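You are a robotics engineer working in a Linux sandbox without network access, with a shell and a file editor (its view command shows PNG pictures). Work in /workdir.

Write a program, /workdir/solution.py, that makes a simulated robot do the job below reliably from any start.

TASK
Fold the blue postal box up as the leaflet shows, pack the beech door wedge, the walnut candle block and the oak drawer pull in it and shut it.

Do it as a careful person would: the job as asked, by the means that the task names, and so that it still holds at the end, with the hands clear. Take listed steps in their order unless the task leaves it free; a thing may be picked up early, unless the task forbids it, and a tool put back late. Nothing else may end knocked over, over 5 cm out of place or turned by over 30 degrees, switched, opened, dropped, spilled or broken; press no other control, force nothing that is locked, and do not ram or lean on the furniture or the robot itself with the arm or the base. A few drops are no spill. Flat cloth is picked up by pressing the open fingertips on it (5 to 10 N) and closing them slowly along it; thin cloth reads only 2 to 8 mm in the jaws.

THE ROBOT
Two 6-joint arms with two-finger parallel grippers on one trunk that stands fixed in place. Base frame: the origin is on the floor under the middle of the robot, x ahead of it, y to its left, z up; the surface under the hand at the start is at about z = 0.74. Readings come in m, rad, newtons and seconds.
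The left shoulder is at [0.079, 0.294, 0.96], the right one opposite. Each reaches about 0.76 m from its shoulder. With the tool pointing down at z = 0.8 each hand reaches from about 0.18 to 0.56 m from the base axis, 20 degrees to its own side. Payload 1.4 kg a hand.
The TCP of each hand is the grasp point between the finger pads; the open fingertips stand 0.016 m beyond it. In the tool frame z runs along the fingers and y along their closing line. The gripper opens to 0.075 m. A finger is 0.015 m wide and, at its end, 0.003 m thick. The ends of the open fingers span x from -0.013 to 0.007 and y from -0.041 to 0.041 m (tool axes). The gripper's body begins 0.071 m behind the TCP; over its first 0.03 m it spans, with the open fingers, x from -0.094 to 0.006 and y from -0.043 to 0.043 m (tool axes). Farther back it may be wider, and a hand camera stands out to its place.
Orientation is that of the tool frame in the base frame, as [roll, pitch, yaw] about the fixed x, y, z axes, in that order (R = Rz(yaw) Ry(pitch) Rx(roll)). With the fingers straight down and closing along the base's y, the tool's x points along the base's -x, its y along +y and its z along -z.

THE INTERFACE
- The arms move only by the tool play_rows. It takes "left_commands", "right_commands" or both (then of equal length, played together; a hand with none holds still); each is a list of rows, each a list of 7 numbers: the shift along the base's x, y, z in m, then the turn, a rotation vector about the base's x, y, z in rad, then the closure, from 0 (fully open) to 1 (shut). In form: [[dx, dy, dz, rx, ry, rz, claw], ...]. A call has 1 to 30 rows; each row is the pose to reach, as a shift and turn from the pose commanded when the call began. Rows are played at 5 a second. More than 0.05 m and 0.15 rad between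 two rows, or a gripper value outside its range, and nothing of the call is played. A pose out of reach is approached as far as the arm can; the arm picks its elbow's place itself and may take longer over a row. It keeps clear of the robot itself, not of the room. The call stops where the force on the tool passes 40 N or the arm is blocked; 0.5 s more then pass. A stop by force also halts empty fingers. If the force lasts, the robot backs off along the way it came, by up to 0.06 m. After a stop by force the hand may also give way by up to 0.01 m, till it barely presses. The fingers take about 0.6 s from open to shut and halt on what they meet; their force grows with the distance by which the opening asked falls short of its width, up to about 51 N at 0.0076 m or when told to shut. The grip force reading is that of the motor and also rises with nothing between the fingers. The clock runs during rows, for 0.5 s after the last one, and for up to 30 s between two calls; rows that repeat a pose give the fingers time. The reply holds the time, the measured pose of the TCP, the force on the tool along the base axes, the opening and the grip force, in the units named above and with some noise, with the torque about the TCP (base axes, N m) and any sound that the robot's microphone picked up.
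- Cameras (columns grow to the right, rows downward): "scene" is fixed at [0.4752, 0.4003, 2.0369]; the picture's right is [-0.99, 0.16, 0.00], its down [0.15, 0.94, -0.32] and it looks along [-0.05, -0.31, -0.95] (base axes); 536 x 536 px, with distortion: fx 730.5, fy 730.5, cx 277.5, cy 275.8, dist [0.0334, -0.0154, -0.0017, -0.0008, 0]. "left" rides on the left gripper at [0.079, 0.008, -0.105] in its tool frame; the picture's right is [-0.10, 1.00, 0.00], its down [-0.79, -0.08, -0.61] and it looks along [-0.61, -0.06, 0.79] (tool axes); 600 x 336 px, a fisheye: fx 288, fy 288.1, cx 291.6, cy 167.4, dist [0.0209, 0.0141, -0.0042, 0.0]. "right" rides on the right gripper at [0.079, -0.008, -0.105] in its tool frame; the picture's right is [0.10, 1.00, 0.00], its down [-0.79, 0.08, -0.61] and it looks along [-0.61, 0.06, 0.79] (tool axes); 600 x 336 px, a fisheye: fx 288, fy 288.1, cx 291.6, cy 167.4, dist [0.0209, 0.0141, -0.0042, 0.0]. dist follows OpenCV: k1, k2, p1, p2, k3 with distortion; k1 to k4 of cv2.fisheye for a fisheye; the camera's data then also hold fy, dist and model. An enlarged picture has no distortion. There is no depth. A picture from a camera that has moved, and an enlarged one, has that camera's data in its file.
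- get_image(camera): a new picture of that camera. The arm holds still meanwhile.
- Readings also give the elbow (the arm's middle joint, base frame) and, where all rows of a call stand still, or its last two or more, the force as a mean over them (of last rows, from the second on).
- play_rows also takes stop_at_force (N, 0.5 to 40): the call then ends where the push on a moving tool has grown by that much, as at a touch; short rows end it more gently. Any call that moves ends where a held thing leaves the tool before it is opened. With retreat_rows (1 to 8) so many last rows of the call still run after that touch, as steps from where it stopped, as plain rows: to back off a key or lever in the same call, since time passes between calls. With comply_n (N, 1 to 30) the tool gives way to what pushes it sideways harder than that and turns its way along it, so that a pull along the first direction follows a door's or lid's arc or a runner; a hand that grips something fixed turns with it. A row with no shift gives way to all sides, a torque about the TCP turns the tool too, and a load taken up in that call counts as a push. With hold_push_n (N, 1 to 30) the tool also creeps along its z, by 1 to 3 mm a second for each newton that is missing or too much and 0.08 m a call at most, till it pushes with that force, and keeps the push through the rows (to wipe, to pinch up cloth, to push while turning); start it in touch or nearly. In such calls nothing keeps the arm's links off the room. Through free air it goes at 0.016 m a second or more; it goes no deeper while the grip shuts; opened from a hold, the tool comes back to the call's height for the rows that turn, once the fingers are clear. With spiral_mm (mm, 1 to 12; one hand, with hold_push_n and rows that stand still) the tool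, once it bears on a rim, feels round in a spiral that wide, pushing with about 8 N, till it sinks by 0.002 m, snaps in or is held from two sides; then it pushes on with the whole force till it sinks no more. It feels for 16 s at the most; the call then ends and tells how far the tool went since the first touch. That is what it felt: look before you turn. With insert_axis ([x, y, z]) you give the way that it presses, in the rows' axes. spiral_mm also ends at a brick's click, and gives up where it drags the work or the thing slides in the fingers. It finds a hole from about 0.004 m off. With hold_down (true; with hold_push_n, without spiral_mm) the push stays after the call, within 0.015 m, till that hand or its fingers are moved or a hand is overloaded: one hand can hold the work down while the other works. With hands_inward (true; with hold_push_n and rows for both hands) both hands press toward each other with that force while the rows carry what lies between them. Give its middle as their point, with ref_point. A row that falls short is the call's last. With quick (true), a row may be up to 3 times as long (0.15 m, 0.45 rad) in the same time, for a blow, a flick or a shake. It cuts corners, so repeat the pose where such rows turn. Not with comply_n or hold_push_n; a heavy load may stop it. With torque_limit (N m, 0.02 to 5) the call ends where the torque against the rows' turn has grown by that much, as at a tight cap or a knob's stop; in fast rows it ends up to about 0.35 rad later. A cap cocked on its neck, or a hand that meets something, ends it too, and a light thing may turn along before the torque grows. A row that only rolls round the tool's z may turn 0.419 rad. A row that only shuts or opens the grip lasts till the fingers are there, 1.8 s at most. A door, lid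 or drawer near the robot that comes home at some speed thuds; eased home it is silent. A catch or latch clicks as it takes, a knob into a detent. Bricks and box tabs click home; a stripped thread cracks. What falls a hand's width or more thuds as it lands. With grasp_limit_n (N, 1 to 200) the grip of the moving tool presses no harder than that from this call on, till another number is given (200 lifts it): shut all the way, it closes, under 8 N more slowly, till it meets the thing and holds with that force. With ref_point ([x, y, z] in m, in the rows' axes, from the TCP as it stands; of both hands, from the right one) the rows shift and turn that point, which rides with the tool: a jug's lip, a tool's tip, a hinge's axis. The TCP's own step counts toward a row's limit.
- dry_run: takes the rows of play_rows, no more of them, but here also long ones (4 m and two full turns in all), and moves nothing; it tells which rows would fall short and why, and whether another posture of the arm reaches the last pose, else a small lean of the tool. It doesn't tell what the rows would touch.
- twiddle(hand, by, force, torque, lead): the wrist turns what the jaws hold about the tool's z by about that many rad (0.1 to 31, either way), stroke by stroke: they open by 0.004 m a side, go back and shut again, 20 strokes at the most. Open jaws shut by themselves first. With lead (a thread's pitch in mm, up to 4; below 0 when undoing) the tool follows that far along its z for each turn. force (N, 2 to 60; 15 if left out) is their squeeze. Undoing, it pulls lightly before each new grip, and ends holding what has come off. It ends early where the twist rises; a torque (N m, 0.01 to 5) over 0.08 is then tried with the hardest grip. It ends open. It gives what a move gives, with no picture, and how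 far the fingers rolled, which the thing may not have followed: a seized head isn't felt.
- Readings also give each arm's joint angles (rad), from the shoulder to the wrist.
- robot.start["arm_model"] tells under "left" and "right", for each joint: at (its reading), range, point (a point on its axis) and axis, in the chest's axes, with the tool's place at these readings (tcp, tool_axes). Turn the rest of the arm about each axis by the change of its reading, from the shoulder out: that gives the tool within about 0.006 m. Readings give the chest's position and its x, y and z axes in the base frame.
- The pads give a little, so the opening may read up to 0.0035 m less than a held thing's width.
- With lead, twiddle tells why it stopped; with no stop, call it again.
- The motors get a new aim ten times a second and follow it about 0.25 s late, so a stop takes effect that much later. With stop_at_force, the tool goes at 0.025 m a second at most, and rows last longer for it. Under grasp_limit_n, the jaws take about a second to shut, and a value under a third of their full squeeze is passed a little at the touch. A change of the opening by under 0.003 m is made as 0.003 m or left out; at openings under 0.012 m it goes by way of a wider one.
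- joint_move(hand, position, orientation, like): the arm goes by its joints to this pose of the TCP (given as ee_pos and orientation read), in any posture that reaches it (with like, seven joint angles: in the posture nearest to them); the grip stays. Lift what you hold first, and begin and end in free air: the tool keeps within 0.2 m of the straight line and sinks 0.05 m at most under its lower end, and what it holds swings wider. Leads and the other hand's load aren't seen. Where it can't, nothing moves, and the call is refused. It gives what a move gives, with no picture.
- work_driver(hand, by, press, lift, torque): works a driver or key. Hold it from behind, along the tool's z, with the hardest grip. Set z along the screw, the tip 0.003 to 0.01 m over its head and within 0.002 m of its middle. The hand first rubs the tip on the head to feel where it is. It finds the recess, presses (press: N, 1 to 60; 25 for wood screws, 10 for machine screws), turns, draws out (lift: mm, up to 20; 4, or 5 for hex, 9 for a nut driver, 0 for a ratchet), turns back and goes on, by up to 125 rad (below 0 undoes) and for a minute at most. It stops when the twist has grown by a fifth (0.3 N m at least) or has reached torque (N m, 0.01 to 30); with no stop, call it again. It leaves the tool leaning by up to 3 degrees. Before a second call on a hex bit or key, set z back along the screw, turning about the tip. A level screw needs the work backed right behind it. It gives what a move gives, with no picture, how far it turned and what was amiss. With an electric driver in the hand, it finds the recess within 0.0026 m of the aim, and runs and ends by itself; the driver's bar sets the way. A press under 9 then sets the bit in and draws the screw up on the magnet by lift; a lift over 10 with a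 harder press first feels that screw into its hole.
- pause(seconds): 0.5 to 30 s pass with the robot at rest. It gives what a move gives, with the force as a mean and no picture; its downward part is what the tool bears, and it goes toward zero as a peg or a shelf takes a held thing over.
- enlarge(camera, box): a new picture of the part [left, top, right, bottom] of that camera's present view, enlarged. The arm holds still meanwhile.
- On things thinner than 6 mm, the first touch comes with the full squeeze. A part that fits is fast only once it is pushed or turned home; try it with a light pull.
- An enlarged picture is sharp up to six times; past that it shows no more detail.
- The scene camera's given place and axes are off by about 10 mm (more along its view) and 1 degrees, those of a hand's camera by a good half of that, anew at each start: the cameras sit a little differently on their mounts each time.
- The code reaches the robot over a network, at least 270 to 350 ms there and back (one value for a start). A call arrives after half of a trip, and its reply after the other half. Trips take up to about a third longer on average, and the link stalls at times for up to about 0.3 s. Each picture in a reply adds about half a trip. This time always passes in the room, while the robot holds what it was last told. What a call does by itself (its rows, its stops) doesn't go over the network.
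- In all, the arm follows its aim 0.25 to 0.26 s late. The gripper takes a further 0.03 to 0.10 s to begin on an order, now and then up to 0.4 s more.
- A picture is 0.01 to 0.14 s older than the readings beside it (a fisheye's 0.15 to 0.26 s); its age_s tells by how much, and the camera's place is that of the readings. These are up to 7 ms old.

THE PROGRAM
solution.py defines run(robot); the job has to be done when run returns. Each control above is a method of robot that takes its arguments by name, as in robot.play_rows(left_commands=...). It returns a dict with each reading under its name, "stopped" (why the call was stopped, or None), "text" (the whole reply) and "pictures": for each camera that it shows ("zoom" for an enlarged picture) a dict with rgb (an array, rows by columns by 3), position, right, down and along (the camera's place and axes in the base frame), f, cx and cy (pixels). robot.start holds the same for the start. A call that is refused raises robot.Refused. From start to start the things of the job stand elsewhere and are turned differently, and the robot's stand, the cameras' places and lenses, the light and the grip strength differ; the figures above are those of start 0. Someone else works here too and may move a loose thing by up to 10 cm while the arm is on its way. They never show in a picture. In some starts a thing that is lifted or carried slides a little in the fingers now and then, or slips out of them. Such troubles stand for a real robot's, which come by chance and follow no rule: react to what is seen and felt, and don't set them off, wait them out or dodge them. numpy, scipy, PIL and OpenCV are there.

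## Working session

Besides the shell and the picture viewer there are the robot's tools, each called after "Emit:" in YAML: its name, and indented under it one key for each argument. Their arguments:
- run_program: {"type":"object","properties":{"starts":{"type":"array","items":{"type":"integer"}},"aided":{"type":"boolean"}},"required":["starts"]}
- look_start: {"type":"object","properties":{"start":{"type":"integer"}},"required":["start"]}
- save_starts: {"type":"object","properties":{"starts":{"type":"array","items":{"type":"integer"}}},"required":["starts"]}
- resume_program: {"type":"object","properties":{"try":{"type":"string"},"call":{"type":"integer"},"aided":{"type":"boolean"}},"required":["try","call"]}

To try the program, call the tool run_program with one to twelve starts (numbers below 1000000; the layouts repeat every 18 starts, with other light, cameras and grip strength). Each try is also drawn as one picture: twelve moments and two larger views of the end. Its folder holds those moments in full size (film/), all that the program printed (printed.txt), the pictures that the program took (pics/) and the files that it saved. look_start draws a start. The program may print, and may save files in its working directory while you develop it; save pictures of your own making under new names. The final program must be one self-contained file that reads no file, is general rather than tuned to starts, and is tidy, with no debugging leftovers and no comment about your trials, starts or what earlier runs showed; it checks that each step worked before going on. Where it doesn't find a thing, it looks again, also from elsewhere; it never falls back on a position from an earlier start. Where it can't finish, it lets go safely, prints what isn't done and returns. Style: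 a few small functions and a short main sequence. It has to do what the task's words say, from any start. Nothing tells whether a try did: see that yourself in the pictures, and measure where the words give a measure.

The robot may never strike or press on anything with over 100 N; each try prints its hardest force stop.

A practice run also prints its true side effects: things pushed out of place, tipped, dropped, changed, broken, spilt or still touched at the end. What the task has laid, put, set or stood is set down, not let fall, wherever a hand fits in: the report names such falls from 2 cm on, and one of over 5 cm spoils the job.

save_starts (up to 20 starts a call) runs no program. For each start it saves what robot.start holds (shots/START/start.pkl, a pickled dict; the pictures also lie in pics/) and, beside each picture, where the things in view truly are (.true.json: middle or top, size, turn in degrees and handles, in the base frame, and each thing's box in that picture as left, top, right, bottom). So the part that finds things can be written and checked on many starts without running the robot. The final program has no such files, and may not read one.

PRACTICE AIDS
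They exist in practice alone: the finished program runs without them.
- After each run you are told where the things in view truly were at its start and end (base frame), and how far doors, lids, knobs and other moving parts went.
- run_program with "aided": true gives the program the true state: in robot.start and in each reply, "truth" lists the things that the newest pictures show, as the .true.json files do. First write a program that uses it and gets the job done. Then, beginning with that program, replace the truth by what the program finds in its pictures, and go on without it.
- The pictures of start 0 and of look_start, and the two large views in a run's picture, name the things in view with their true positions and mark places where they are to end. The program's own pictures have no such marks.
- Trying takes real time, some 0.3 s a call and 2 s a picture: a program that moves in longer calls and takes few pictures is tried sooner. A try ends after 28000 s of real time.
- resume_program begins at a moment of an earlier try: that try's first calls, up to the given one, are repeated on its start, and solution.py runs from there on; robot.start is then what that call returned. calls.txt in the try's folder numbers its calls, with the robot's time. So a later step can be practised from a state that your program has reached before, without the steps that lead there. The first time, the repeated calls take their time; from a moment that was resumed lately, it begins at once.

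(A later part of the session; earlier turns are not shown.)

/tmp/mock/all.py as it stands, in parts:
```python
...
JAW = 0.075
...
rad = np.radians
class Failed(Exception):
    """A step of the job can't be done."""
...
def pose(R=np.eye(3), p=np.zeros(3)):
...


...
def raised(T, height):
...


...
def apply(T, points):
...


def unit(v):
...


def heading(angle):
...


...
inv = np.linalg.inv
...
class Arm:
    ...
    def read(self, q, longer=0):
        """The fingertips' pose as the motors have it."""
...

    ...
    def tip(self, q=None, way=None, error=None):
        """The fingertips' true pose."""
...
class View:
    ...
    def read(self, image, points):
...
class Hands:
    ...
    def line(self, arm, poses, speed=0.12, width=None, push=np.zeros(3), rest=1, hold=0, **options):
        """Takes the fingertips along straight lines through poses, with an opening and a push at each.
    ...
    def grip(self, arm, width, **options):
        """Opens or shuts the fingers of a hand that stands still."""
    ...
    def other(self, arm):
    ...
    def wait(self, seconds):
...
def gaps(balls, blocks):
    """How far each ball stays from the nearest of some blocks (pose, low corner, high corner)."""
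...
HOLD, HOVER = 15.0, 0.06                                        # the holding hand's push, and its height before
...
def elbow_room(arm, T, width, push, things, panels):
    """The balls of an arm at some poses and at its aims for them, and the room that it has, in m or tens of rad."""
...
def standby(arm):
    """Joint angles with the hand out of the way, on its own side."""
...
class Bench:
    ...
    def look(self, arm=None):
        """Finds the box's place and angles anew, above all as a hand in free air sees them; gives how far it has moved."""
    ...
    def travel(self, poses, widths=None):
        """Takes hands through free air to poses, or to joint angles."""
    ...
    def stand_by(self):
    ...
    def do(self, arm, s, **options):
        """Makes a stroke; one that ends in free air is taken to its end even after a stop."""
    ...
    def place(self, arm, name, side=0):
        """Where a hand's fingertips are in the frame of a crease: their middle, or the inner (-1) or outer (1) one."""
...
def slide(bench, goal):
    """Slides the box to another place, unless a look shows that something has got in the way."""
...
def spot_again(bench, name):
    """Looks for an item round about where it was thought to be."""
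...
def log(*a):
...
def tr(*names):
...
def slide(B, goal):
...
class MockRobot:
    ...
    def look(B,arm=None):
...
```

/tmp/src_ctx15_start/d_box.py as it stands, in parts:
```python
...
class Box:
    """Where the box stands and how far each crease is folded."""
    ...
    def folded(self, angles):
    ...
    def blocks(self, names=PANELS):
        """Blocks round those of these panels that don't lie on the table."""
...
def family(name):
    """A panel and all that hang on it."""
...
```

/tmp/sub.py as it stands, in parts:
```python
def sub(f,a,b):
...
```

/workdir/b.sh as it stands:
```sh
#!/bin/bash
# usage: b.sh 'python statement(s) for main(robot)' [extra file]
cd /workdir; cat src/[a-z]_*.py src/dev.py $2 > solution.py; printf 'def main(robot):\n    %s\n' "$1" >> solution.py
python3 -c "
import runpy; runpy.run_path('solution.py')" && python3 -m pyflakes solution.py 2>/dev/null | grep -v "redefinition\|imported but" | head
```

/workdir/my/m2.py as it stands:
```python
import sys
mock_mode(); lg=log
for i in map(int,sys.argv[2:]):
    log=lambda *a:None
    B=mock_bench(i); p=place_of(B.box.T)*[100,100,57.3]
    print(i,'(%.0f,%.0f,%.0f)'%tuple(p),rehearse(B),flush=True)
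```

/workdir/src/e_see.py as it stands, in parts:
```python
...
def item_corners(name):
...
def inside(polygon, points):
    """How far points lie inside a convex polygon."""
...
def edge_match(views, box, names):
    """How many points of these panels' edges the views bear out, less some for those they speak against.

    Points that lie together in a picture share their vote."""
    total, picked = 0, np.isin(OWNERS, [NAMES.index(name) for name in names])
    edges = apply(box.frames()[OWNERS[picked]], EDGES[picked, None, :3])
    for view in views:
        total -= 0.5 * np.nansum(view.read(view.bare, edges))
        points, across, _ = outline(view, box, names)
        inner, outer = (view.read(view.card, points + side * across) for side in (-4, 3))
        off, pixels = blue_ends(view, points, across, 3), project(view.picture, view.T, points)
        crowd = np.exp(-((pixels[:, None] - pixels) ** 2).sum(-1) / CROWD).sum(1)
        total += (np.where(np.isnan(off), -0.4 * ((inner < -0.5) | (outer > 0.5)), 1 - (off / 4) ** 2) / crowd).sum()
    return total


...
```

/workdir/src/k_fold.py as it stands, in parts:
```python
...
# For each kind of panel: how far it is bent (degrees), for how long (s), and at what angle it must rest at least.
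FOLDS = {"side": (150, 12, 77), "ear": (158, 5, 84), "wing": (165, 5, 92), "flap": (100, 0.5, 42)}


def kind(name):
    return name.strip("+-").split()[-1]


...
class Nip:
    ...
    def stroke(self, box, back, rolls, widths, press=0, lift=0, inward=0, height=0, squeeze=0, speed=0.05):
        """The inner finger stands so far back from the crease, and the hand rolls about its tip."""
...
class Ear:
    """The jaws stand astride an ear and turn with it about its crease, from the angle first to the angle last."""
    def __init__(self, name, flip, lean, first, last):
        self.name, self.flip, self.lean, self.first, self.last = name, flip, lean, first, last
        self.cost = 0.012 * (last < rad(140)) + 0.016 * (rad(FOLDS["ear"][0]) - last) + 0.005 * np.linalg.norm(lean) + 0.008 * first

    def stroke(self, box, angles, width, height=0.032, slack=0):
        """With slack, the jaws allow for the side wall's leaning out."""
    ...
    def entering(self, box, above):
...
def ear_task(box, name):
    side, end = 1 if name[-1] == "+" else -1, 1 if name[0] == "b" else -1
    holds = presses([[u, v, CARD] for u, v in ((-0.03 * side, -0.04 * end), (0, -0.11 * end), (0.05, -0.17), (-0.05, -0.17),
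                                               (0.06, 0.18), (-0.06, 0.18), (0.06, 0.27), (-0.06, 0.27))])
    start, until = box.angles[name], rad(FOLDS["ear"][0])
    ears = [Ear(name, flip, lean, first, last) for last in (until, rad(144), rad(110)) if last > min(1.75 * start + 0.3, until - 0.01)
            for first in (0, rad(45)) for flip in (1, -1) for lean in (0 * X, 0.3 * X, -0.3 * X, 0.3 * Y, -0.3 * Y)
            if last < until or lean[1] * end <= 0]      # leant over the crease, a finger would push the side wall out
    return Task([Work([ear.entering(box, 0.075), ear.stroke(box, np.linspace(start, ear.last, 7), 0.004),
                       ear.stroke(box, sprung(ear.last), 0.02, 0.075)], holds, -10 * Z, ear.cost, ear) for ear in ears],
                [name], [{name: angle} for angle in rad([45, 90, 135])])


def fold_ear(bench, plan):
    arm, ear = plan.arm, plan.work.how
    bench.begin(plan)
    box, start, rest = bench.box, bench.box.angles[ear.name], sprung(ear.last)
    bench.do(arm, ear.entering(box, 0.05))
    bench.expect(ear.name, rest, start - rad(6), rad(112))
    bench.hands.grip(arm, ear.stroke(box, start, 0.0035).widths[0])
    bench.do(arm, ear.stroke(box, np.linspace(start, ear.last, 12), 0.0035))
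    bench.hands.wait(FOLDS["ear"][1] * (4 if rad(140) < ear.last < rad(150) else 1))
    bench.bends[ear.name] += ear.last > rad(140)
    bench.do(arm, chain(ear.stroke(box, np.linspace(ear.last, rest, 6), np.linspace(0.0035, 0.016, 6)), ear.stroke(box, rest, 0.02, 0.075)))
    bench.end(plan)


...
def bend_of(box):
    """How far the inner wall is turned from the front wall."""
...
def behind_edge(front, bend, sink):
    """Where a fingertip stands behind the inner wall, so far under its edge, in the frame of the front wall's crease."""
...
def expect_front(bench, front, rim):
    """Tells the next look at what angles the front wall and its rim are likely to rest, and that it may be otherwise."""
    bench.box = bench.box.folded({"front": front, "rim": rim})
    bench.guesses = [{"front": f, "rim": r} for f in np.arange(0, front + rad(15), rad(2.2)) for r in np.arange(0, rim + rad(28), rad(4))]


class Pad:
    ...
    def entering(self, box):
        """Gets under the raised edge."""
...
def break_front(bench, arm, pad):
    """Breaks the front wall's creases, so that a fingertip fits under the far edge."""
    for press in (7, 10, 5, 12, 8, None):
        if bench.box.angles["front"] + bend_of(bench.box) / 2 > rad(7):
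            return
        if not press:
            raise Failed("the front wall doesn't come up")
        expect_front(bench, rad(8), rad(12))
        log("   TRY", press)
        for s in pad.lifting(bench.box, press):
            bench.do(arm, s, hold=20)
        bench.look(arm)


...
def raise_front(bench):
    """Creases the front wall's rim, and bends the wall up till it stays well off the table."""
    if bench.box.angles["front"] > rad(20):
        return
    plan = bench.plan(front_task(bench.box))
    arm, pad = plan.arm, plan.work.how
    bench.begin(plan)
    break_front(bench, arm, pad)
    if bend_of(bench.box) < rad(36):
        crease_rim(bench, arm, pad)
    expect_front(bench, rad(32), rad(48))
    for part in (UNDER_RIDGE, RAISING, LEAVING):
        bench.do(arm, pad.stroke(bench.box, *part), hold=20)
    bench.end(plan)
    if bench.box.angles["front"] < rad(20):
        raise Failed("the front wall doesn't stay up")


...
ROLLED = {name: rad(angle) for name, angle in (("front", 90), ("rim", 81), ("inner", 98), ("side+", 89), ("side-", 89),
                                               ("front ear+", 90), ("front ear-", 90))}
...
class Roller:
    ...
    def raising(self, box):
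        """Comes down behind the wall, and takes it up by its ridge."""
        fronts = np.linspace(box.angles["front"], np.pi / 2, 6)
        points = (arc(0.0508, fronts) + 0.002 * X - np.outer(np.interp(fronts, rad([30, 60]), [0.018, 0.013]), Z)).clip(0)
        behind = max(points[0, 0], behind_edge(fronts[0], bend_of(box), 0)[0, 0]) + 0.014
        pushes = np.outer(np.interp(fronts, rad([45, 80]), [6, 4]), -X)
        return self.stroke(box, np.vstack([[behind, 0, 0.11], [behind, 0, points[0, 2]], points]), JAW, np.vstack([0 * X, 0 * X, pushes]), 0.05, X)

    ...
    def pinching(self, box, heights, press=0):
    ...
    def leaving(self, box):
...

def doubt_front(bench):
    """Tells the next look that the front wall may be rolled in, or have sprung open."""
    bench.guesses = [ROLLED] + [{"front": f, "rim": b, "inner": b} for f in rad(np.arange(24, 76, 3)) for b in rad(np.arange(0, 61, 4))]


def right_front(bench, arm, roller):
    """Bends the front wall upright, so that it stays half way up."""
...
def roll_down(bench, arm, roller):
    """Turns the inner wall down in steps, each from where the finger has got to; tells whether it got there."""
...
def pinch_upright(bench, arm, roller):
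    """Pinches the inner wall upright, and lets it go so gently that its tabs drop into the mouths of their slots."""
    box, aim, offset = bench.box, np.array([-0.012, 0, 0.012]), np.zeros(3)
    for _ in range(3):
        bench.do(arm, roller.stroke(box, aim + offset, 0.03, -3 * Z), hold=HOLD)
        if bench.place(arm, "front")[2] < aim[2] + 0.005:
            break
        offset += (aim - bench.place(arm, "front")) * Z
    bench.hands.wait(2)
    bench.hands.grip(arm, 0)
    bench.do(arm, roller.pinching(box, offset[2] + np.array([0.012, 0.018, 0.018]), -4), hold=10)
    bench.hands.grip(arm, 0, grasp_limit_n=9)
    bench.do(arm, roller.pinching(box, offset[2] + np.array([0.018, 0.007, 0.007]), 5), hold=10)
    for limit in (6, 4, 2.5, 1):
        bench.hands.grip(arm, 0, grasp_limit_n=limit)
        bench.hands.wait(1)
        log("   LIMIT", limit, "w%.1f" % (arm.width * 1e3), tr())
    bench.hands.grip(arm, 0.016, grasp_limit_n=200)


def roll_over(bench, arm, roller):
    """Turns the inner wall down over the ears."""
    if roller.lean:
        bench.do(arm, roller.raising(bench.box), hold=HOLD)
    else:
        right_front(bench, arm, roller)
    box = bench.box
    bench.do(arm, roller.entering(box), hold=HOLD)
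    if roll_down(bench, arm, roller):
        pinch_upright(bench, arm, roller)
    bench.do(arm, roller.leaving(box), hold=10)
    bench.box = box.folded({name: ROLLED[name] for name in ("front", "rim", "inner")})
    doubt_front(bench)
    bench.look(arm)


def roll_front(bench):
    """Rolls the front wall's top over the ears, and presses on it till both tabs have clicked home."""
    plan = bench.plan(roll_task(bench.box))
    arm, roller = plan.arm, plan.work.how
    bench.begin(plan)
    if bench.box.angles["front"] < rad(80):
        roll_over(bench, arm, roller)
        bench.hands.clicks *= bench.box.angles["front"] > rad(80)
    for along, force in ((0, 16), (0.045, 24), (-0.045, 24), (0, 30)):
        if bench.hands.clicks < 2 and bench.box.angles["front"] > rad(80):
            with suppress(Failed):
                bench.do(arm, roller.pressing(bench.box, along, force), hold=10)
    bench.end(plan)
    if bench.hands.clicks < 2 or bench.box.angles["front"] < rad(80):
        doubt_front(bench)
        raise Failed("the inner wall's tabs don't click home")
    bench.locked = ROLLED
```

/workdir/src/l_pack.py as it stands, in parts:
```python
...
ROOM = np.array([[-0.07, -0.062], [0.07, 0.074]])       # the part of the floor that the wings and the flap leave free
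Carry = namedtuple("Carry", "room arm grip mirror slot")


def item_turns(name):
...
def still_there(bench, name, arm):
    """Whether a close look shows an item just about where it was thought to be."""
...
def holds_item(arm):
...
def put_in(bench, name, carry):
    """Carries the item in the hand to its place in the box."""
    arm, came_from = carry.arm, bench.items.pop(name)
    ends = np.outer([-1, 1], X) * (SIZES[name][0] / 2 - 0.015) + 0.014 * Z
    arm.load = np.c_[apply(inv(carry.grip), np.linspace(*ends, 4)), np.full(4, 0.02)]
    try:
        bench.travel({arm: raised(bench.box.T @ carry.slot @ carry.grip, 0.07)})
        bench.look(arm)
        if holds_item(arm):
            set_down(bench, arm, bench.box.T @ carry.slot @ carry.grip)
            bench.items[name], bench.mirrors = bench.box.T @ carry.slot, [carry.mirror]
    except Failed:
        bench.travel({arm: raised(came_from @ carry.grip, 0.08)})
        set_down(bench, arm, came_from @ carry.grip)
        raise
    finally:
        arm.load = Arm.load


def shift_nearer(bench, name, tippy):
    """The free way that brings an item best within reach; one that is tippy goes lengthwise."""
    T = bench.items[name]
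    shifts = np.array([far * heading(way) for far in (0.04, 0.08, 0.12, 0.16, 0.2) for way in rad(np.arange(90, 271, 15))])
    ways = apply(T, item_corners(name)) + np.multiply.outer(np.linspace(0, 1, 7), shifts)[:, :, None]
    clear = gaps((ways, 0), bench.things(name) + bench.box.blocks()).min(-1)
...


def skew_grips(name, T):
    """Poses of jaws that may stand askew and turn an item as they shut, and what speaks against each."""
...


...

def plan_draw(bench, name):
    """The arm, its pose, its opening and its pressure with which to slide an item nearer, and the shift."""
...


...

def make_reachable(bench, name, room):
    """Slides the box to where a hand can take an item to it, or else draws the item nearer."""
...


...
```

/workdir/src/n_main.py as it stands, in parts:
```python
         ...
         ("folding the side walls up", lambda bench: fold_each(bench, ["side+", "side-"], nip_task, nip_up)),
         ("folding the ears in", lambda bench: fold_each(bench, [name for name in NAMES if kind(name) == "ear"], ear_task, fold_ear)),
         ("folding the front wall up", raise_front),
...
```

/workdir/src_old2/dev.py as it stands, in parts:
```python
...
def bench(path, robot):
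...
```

```bash
cd /workdir; cp -r src /tmp/src_ctx16_start; PYTHONPATH=my python3 - <<'E'
from sub import sub
sub('e_see.py', "/ CROWD)", "/ 30)")
# ears
sub('k_fold.py', '''FOLDS = {"side": (150, 12, 77), "ear": (158, 5, 84), "wing": (165, 5, 92), "flap": (100, 0.5, 42)}


def kind(name):
    return name.strip("+-").split()[-1]
''', '''# The front ears are bent less, so that they spring against the front wall and stay under its rim.
FOLDS = {"side": (150, 12, 77), "front ear": (125, 5, 64), "back ear": (158, 5, 84), "wing": (165, 5, 92), "flap": (100, 0.5, 42)}


def kind(name):
    return name.strip("+-")
''')
sub('k_fold.py', '''        self.cost = 0.012 * (last < rad(140)) + 0.016 * (rad(FOLDS["ear"][0]) - last) + 0.005 * np.linalg.norm(lean) + 0.008 * first
''', '''        self.short = rad(FOLDS[kind(name)][0]) - last
        self.cost = 0.012 * (self.short > 0.3) + 0.016 * self.short + 0.005 * np.linalg.norm(lean) + 0.008 * first
''')
sub('k_fold.py', '''rad(FOLDS["ear"][0])
    ears = [Ear(name, flip, lean, first, last) for last in (until, rad(144), rad(110)) if''', '''rad(FOLDS[kind(name)][0])
    ears = [Ear(name, flip, lean, first, last) for last in until - rad([0, 14, 48]) if''')
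sub('k_fold.py', "if last < until or lean[1] * end <= 0] ", "if last < rad(150) or lean[1] * end <= 0] ")
sub('k_fold.py', '''    bench.hands.wait(FOLDS["ear"][1] * (4 if rad(140) < ear.last < rad(150) else 1))
    bench.bends[ear.name] += ear.last > rad(140)
''', '''    bench.hands.wait(FOLDS[kind(ear.name)][1] * (4 if 0.1 < ear.short < 0.3 else 1))
    bench.bends[ear.name] += ear.short < 0.3
''')
sub('k_fold.py', '''[{name: angle} for angle in rad([45, 90, 135])])''', '''[{name: share * until} for share in (0.28, 0.57, 0.85)])''')
sub('n_main.py', '''if kind(name) == "ear"]''', '''if "ear" in name]''')
# guesses
sub('k_fold.py', "np.arange(0, rim + rad(28), rad(4))]", "np.arange(0, rim + rad(14), rad(4))]")
sub('k_fold.py', "expect_front(bench, rad(8), rad(12))", "expect_front(bench, rad(8), rad(16))")
sub('k_fold.py', "expect_front(bench, rad(32), rad(48))", "expect_front(bench, rad(32), rad(36))")
sub('k_fold.py', '''def doubt_front(bench):
    """Tells the next look that the front wall may be rolled in, or have sprung open."""
    bench.guesses = [ROLLED] + [{"front": f, "rim": b, "inner": b} for f in rad(np.arange(24, 76, 3)) for b in rad(np.arange(0, 61, 4))]
''', '''def doubt_front(bench, rolled):
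    """Tells the next look that the front wall may have sprung open, or be rolled in if it once was."""
    tops = rad([(rim, rim / 6) for rim in range(16, 65, 6)] + [(44, inner) for inner in range(24, 73, 6) if rolled])
    bench.guesses = [ROLLED] * rolled + [{"front": f, "rim": r, "inner": i} for f in rad(np.arange(38, 59, 2)) for r, i in tops]
''')
sub('k_fold.py', "behind_edge(fronts[0], bend_of(box), 0)[0, 0]) + 0.014", "behind_edge(fronts[0], bend_of(box) / (1 if self.lean else 3), 0)[0, 0]) + 0.014")
sub('k_fold.py', '''    bench.hands.wait(2)
    bench.hands.grip(arm, 0)
    bench.do(arm, roller.pinching(box, offset[2] + np.array([0.012, 0.018, 0.018]), -4), hold=10)
    bench.hands.grip(arm, 0, grasp_limit_n=9)
    bench.do(arm, roller.pinching(box, offset[2] + np.array([0.018, 0.007, 0.007]), 5), hold=10)
    for limit in (6, 4, 2.5, 1):
        bench.hands.grip(arm, 0, grasp_limit_n=limit)
        bench.hands.wait(1)
        log("   LIMIT", limit, "w%.1f" % (arm.width * 1e3), tr())
    bench.hands.grip(arm, 0.016, grasp_limit_n=200)
''', '''    bench.hands.wait(2)
    for _ in range(3):
        bench.hands.grip(arm, 0)
        bench.do(arm, roller.pinching(box, offset[2] + np.array([0.012, 0.018, 0.018]), -4), hold=10)
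        bench.hands.grip(arm, 0, grasp_limit_n=9)
        bench.do(arm, roller.pinching(box, offset[2] + np.array([0.018, 0.007, 0.007]), 5), hold=10)
        for limit in (6, 4, 2.5, 1):
            bench.hands.grip(arm, 0, grasp_limit_n=limit)
            bench.hands.wait(1)
            log("   LIMIT", limit, "w%.1f" % (arm.width * 1e3), tr())
        overshot = 0.006 < arm.width < 0.0089       # tabs in their slots keep the two walls farther apart
        bench.hands.grip(arm, 0.016, grasp_limit_n=200)
        if not overshot:
            return
        offset += (aim - bench.place(arm, "front")) * Z
''')
sub('k_fold.py', '''    """Turns the inner wall down over the ears."""
    if roller.lean:
        bench.do(arm, roller.raising(bench.box), hold=HOLD)
    else:
        right_front(bench, arm, roller)
    box = bench.box
    bench.do(arm, roller.entering(box), hold=HOLD)
    if roll_down(bench, arm, roller):
        pinch_upright(bench, arm, roller)
    bench.do(arm, roller.leaving(box), hold=10)
    bench.box = box.folded({name: ROLLED[name] for name in ("front", "rim", "inner")})
    doubt_front(bench)
    bench.look(arm)
''', '''    """Turns the inner wall down over the ears, or gets astride one that is down; tells whether it is."""
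    if bench.box.angles["front"] > rad(80):
        bench.do(arm, roller.stroke(bench.box, np.outer([0.09, 0.03], Z) - 0.0035 * X, 0.04), hold=HOLD)
        return True
    if roller.lean:
        bench.do(arm, roller.raising(bench.box), hold=HOLD)
    else:
        right_front(bench, arm, roller)
    bench.do(arm, roller.entering(bench.box), hold=HOLD)
    return roll_down(bench, arm, roller)
''')
sub('k_fold.py', '''    if bench.box.angles["front"] < rad(80):
        roll_over(bench, arm, roller)
        bench.hands.clicks *= bench.box.angles["front"] > rad(80)
''', '''    down = roll_over(bench, arm, roller)
    if down:
        pinch_upright(bench, arm, roller)
    bench.do(arm, roller.leaving(bench.box), hold=10)
    bench.box = bench.box.folded(dict(zip(family("front"), rad([90, 81, 98] if down else [50, 50, 8]))))
    doubt_front(bench, down or roller.lean > 0)
    bench.look(arm)
    bench.hands.clicks *= bench.box.angles["front"] > rad(80)
''')
sub('k_fold.py', '''        doubt_front(bench)
        raise Failed("the inner''', '''        doubt_front(bench, down or roller.lean > 0)
        raise Failed("the inner''')
# draws
s=open('src/l_pack.py').read()
a=s.index('def shift_nearer'); b=s.index('def skew_grips')
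s=s[:a]+'''def shifts_nearer(bench, name):
    """The ways along which an item may be slid toward the robot, and what speaks against each."""
    T = bench.items[name]
    shifts = np.array([far * heading(way) for far in (0.05, 0.1, 0.15, 0.2) for way in rad(np.arange(90, 271, 15))])
    ways = apply(T, item_corners(name)) + np.multiply.outer(np.linspace(0, 1, 7), shifts)[:, :, None]
    clear = gaps((ways, 0), bench.things(name)).min(-1)
    free = (clear >= np.minimum(clear[0], np.linspace(0, 0.03, 7)[:, None]) - 0.001).all(0) & (inside(bench.table, ways[-1]).min(-1) > 0)
    far = np.min([np.linalg.norm((T[:3, 3] + shifts - arm.foot)[:, :2], axis=1) for arm in bench.hands.arms], 0)
    return shifts[free], (0.15 * np.maximum(far - 0.5, 0) + 0.015 * np.linalg.norm(shifts, axis=1))[free]


'''+s[b:]
a=s.index('def plan_draw'); b=s.index('def make_reachable')
s=s[:a]+'''def draws(bench, name):
    """For each way nearer, the best grip and the best press with which each hand can slide an item along it."""
    T, things, stages = bench.items[name], bench.things(name), np.linspace(0, 1, 6)
    for (poses_on, width, press), arm in product(((skew_grips, JAW, 0), (top_presses, 0, 5)), bench.hands.arms):
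        downs, costs = poses_on(name, T)
        start = np.minimum(elbow_room(arm, np.stack([raised(downs, 0.04), downs]), width, -press * Z, things, [])[3].min(0), 0.01)
        able = np.argsort(costs - start + 0.002 * bench.rng.random(len(costs)))[:24]
        for shift, cost in zip(*shifts_nearer(bench, name)) if start.max() > -0.005 else ():
            way = pose(p=np.outer(stages, shift))
            _, middles, radii, rooms = elbow_room(arm, way[:, None] @ downs[able], width, -press * Z, things, [])
            rooms = np.minimum(rooms.min(0), start[able])
            k, item = (rooms - costs[able]).argmax(), apply(way @ T, item_corners(name)).reshape(-1, 3)
            topples = name != "walnut" and abs(unit(shift) @ T[:3, 1]) > 0.58
            swept = np.vstack([middles[:, :, k].reshape(-1, 3), item]), np.r_[np.tile(radii, 2 * len(stages)), np.full(len(item), 0.01)]
            if rooms[k] > -0.005:
                yield Draw(rooms[k] - costs[able[k]] - cost - (0.012 + 0.05 * topples) * (press > 0), arm, downs[able[k]], width, press, shift, swept)


def plan_draw(bench, name):
    """The best way to slide an item nearer, and where the box has to go first if it is in the way."""
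    places, costs, stops = bench.places()
    few, panels, best = np.argsort(costs)[:600:6], Box(np.eye(4), bench.box.angles).blocks(), (-1, None, None)
    for draw in sorted(draws(bench, name), key=lambda draw: -draw.merit)[:40]:
        if gaps(draw.swept, bench.box.blocks()).min() > 0.012:
            best = max(best, (draw.merit, draw, None), key=lambda option: option[0])
        elif draw.merit - 0.006 > best[0]:
            clear = few[gaps((apply(inv(places[few]), draw.swept[0]), draw.swept[1]), panels).min(-1) > 0.025]
            best = max([best] + [(draw.merit - 0.006 - costs[k], draw, stops[k]) for k in clear[:1]], key=lambda option: option[0])
    if best[1] is None:
        raise Failed(f"the {name} piece is out of reach")
    log("draw", name, best[0], best[1].merit, best[1].shift, np.round(best[1].down[:3, 2], 2), "press", best[1].press, "slide", best[2] is not None)
    return best[1:]


def draw_near(bench, name):
    """Slides an item that lies too far off nearer: in the jaws, or else under a fingertip."""
    hands, before = bench.hands, bench.items[name]
    (_, arm, down, width, press, shift, _), aside = plan_draw(bench, name)
    if aside is not None:
        return slide(bench, aside)
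    bench.travel({arm: raised(down, 0.04), hands.other(arm): standby(hands.other(arm))}, {arm: width})
    if still_there(bench, name, arm):
        down = bench.items[name] @ inv(before) @ down
        hands.line(arm, [raised(down, 0.006), down, down, down], 0.06, push=np.outer([0, 0.2, 0.8, 1], -press * Z))
        if width:
            hands.grip(arm, 0, grasp_limit_n=25)
        hands.line(arm, [down, pose(p=shift) @ down], 0.06, push=press * (0.4 * unit(shift) - Z))
        if width:
            hands.grip(arm, arm.width + 0.02, grasp_limit_n=200)
        hands.line(arm, [arm.tip(), raised(arm.tip(), 0.06)], 0.1)
        bench.items[name] = pose(p=shift) @ bench.items[name]
    bench.stand_by()
    bench.look()
    spot_again(bench, name)


'''+s[b:]
s=s.replace('''Carry = namedtuple("Carry", "room arm grip mirror slot")
''','''Carry = namedtuple("Carry", "room arm grip mirror slot")
Draw = namedtuple("Draw", "merit arm down width press shift swept")
''')
s=s.replace('''        bench.look(arm)
        if holds_item(arm):''','''        if bench.look(arm) > 0.03:
            raise Failed("the box has been moved")
        if holds_item(arm):''')
open('src/l_pack.py','w').write(s)
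E
grep -n "def family" -A4 src/d_box.py; cat my/mock_all.sh; ./b.sh 'auto(robot)'; time python3 my/off.py my/m2.py 2 | tail -5 | cut -c1-400
```

```text
83:def family(name):
84-    """A panel and all that hang on it."""
85-    return [name] + [n for child, panel in PANELS.items() if panel[0] == name for n in family(child)]
86-
87-
#!/bin/bash
cd /workdir; python3 my/off.py my/m2.py 0 1 2 3 4 5 6 7 8 > /tmp/m_a.txt 2>&1 &
python3 my/off.py my/m2.py 9 10 11 12 13 14 15 16 17 > /tmp/m_b.txt 2>&1; wait; cat /tmp/m_a.txt /tmp/m_b.txt | sed -E "${1:-s/x/x/}" | cut -c1-330
2 (46,-3,140) | 17 -4 S(44,-3,140) 16 | 20 17 4 S(42,0,164) 15 -1000 S(44,0,-172) 15 | 9 | 19 | 20 13 -1000 S(42,0,164) 16 | -3 S(44,0,176) 15 | o-103 D1 o9 | b-55 D-10 S(40,-15,176) b-55 D-10 b5 | w-45 D-6 w3 | 17 t=824 calls=273 cpu=53
real	0m54.348s
user	0m51.787s
sys	0m2.130s
```

```bash
cd /workdir; (python3 my/off.py my/m2.py 11 | tail -3 | cut -c1-400) & python3 my/off.py my/m2.py 4 | tail -3 | cut -c1-400; wait; ./b.sh 'auto(robot, last=4)' my/one.py; cat my/one.py
```

```text
4 (36,22,-168) | 9 -3 S(42,9,-180) 17 | 19 17 11 -1000 S(44,3,156) 14 | 12 | 17 | -1000 S(50,18,168) 14 10 -1000 S(46,12,156) 13 | -1000 S(44,6,-180) 14 | o8 | b9 | w10 | 18 t=745 calls=249 cpu=15
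11 (44,-8,125) | 19 12 | 17 15 -6 S(46,-3,149) 16 -1000 S(36,-12,149) 12 | 0 S(46,-3,149) 12 | 16 | 17 14 2 S(48,-3,161) 14 | -0 S(48,-3,173) 16 | o-62 D-16 o5 | b-105 D-12 S(42,-27,161) b-105 D-12 b7 | w-77 D4 w-10 S(46,-12,173) w3 | 16 t=844 calls=280 cpu=69
def attempt(bench, step, tries=1):
    try: step(bench); return True
    except Failed as e: log('PRINT', e); return False
```

```bash
cd /workdir; ./b.sh 'auto(robot, last=4)'
```

```text
(no output)
```

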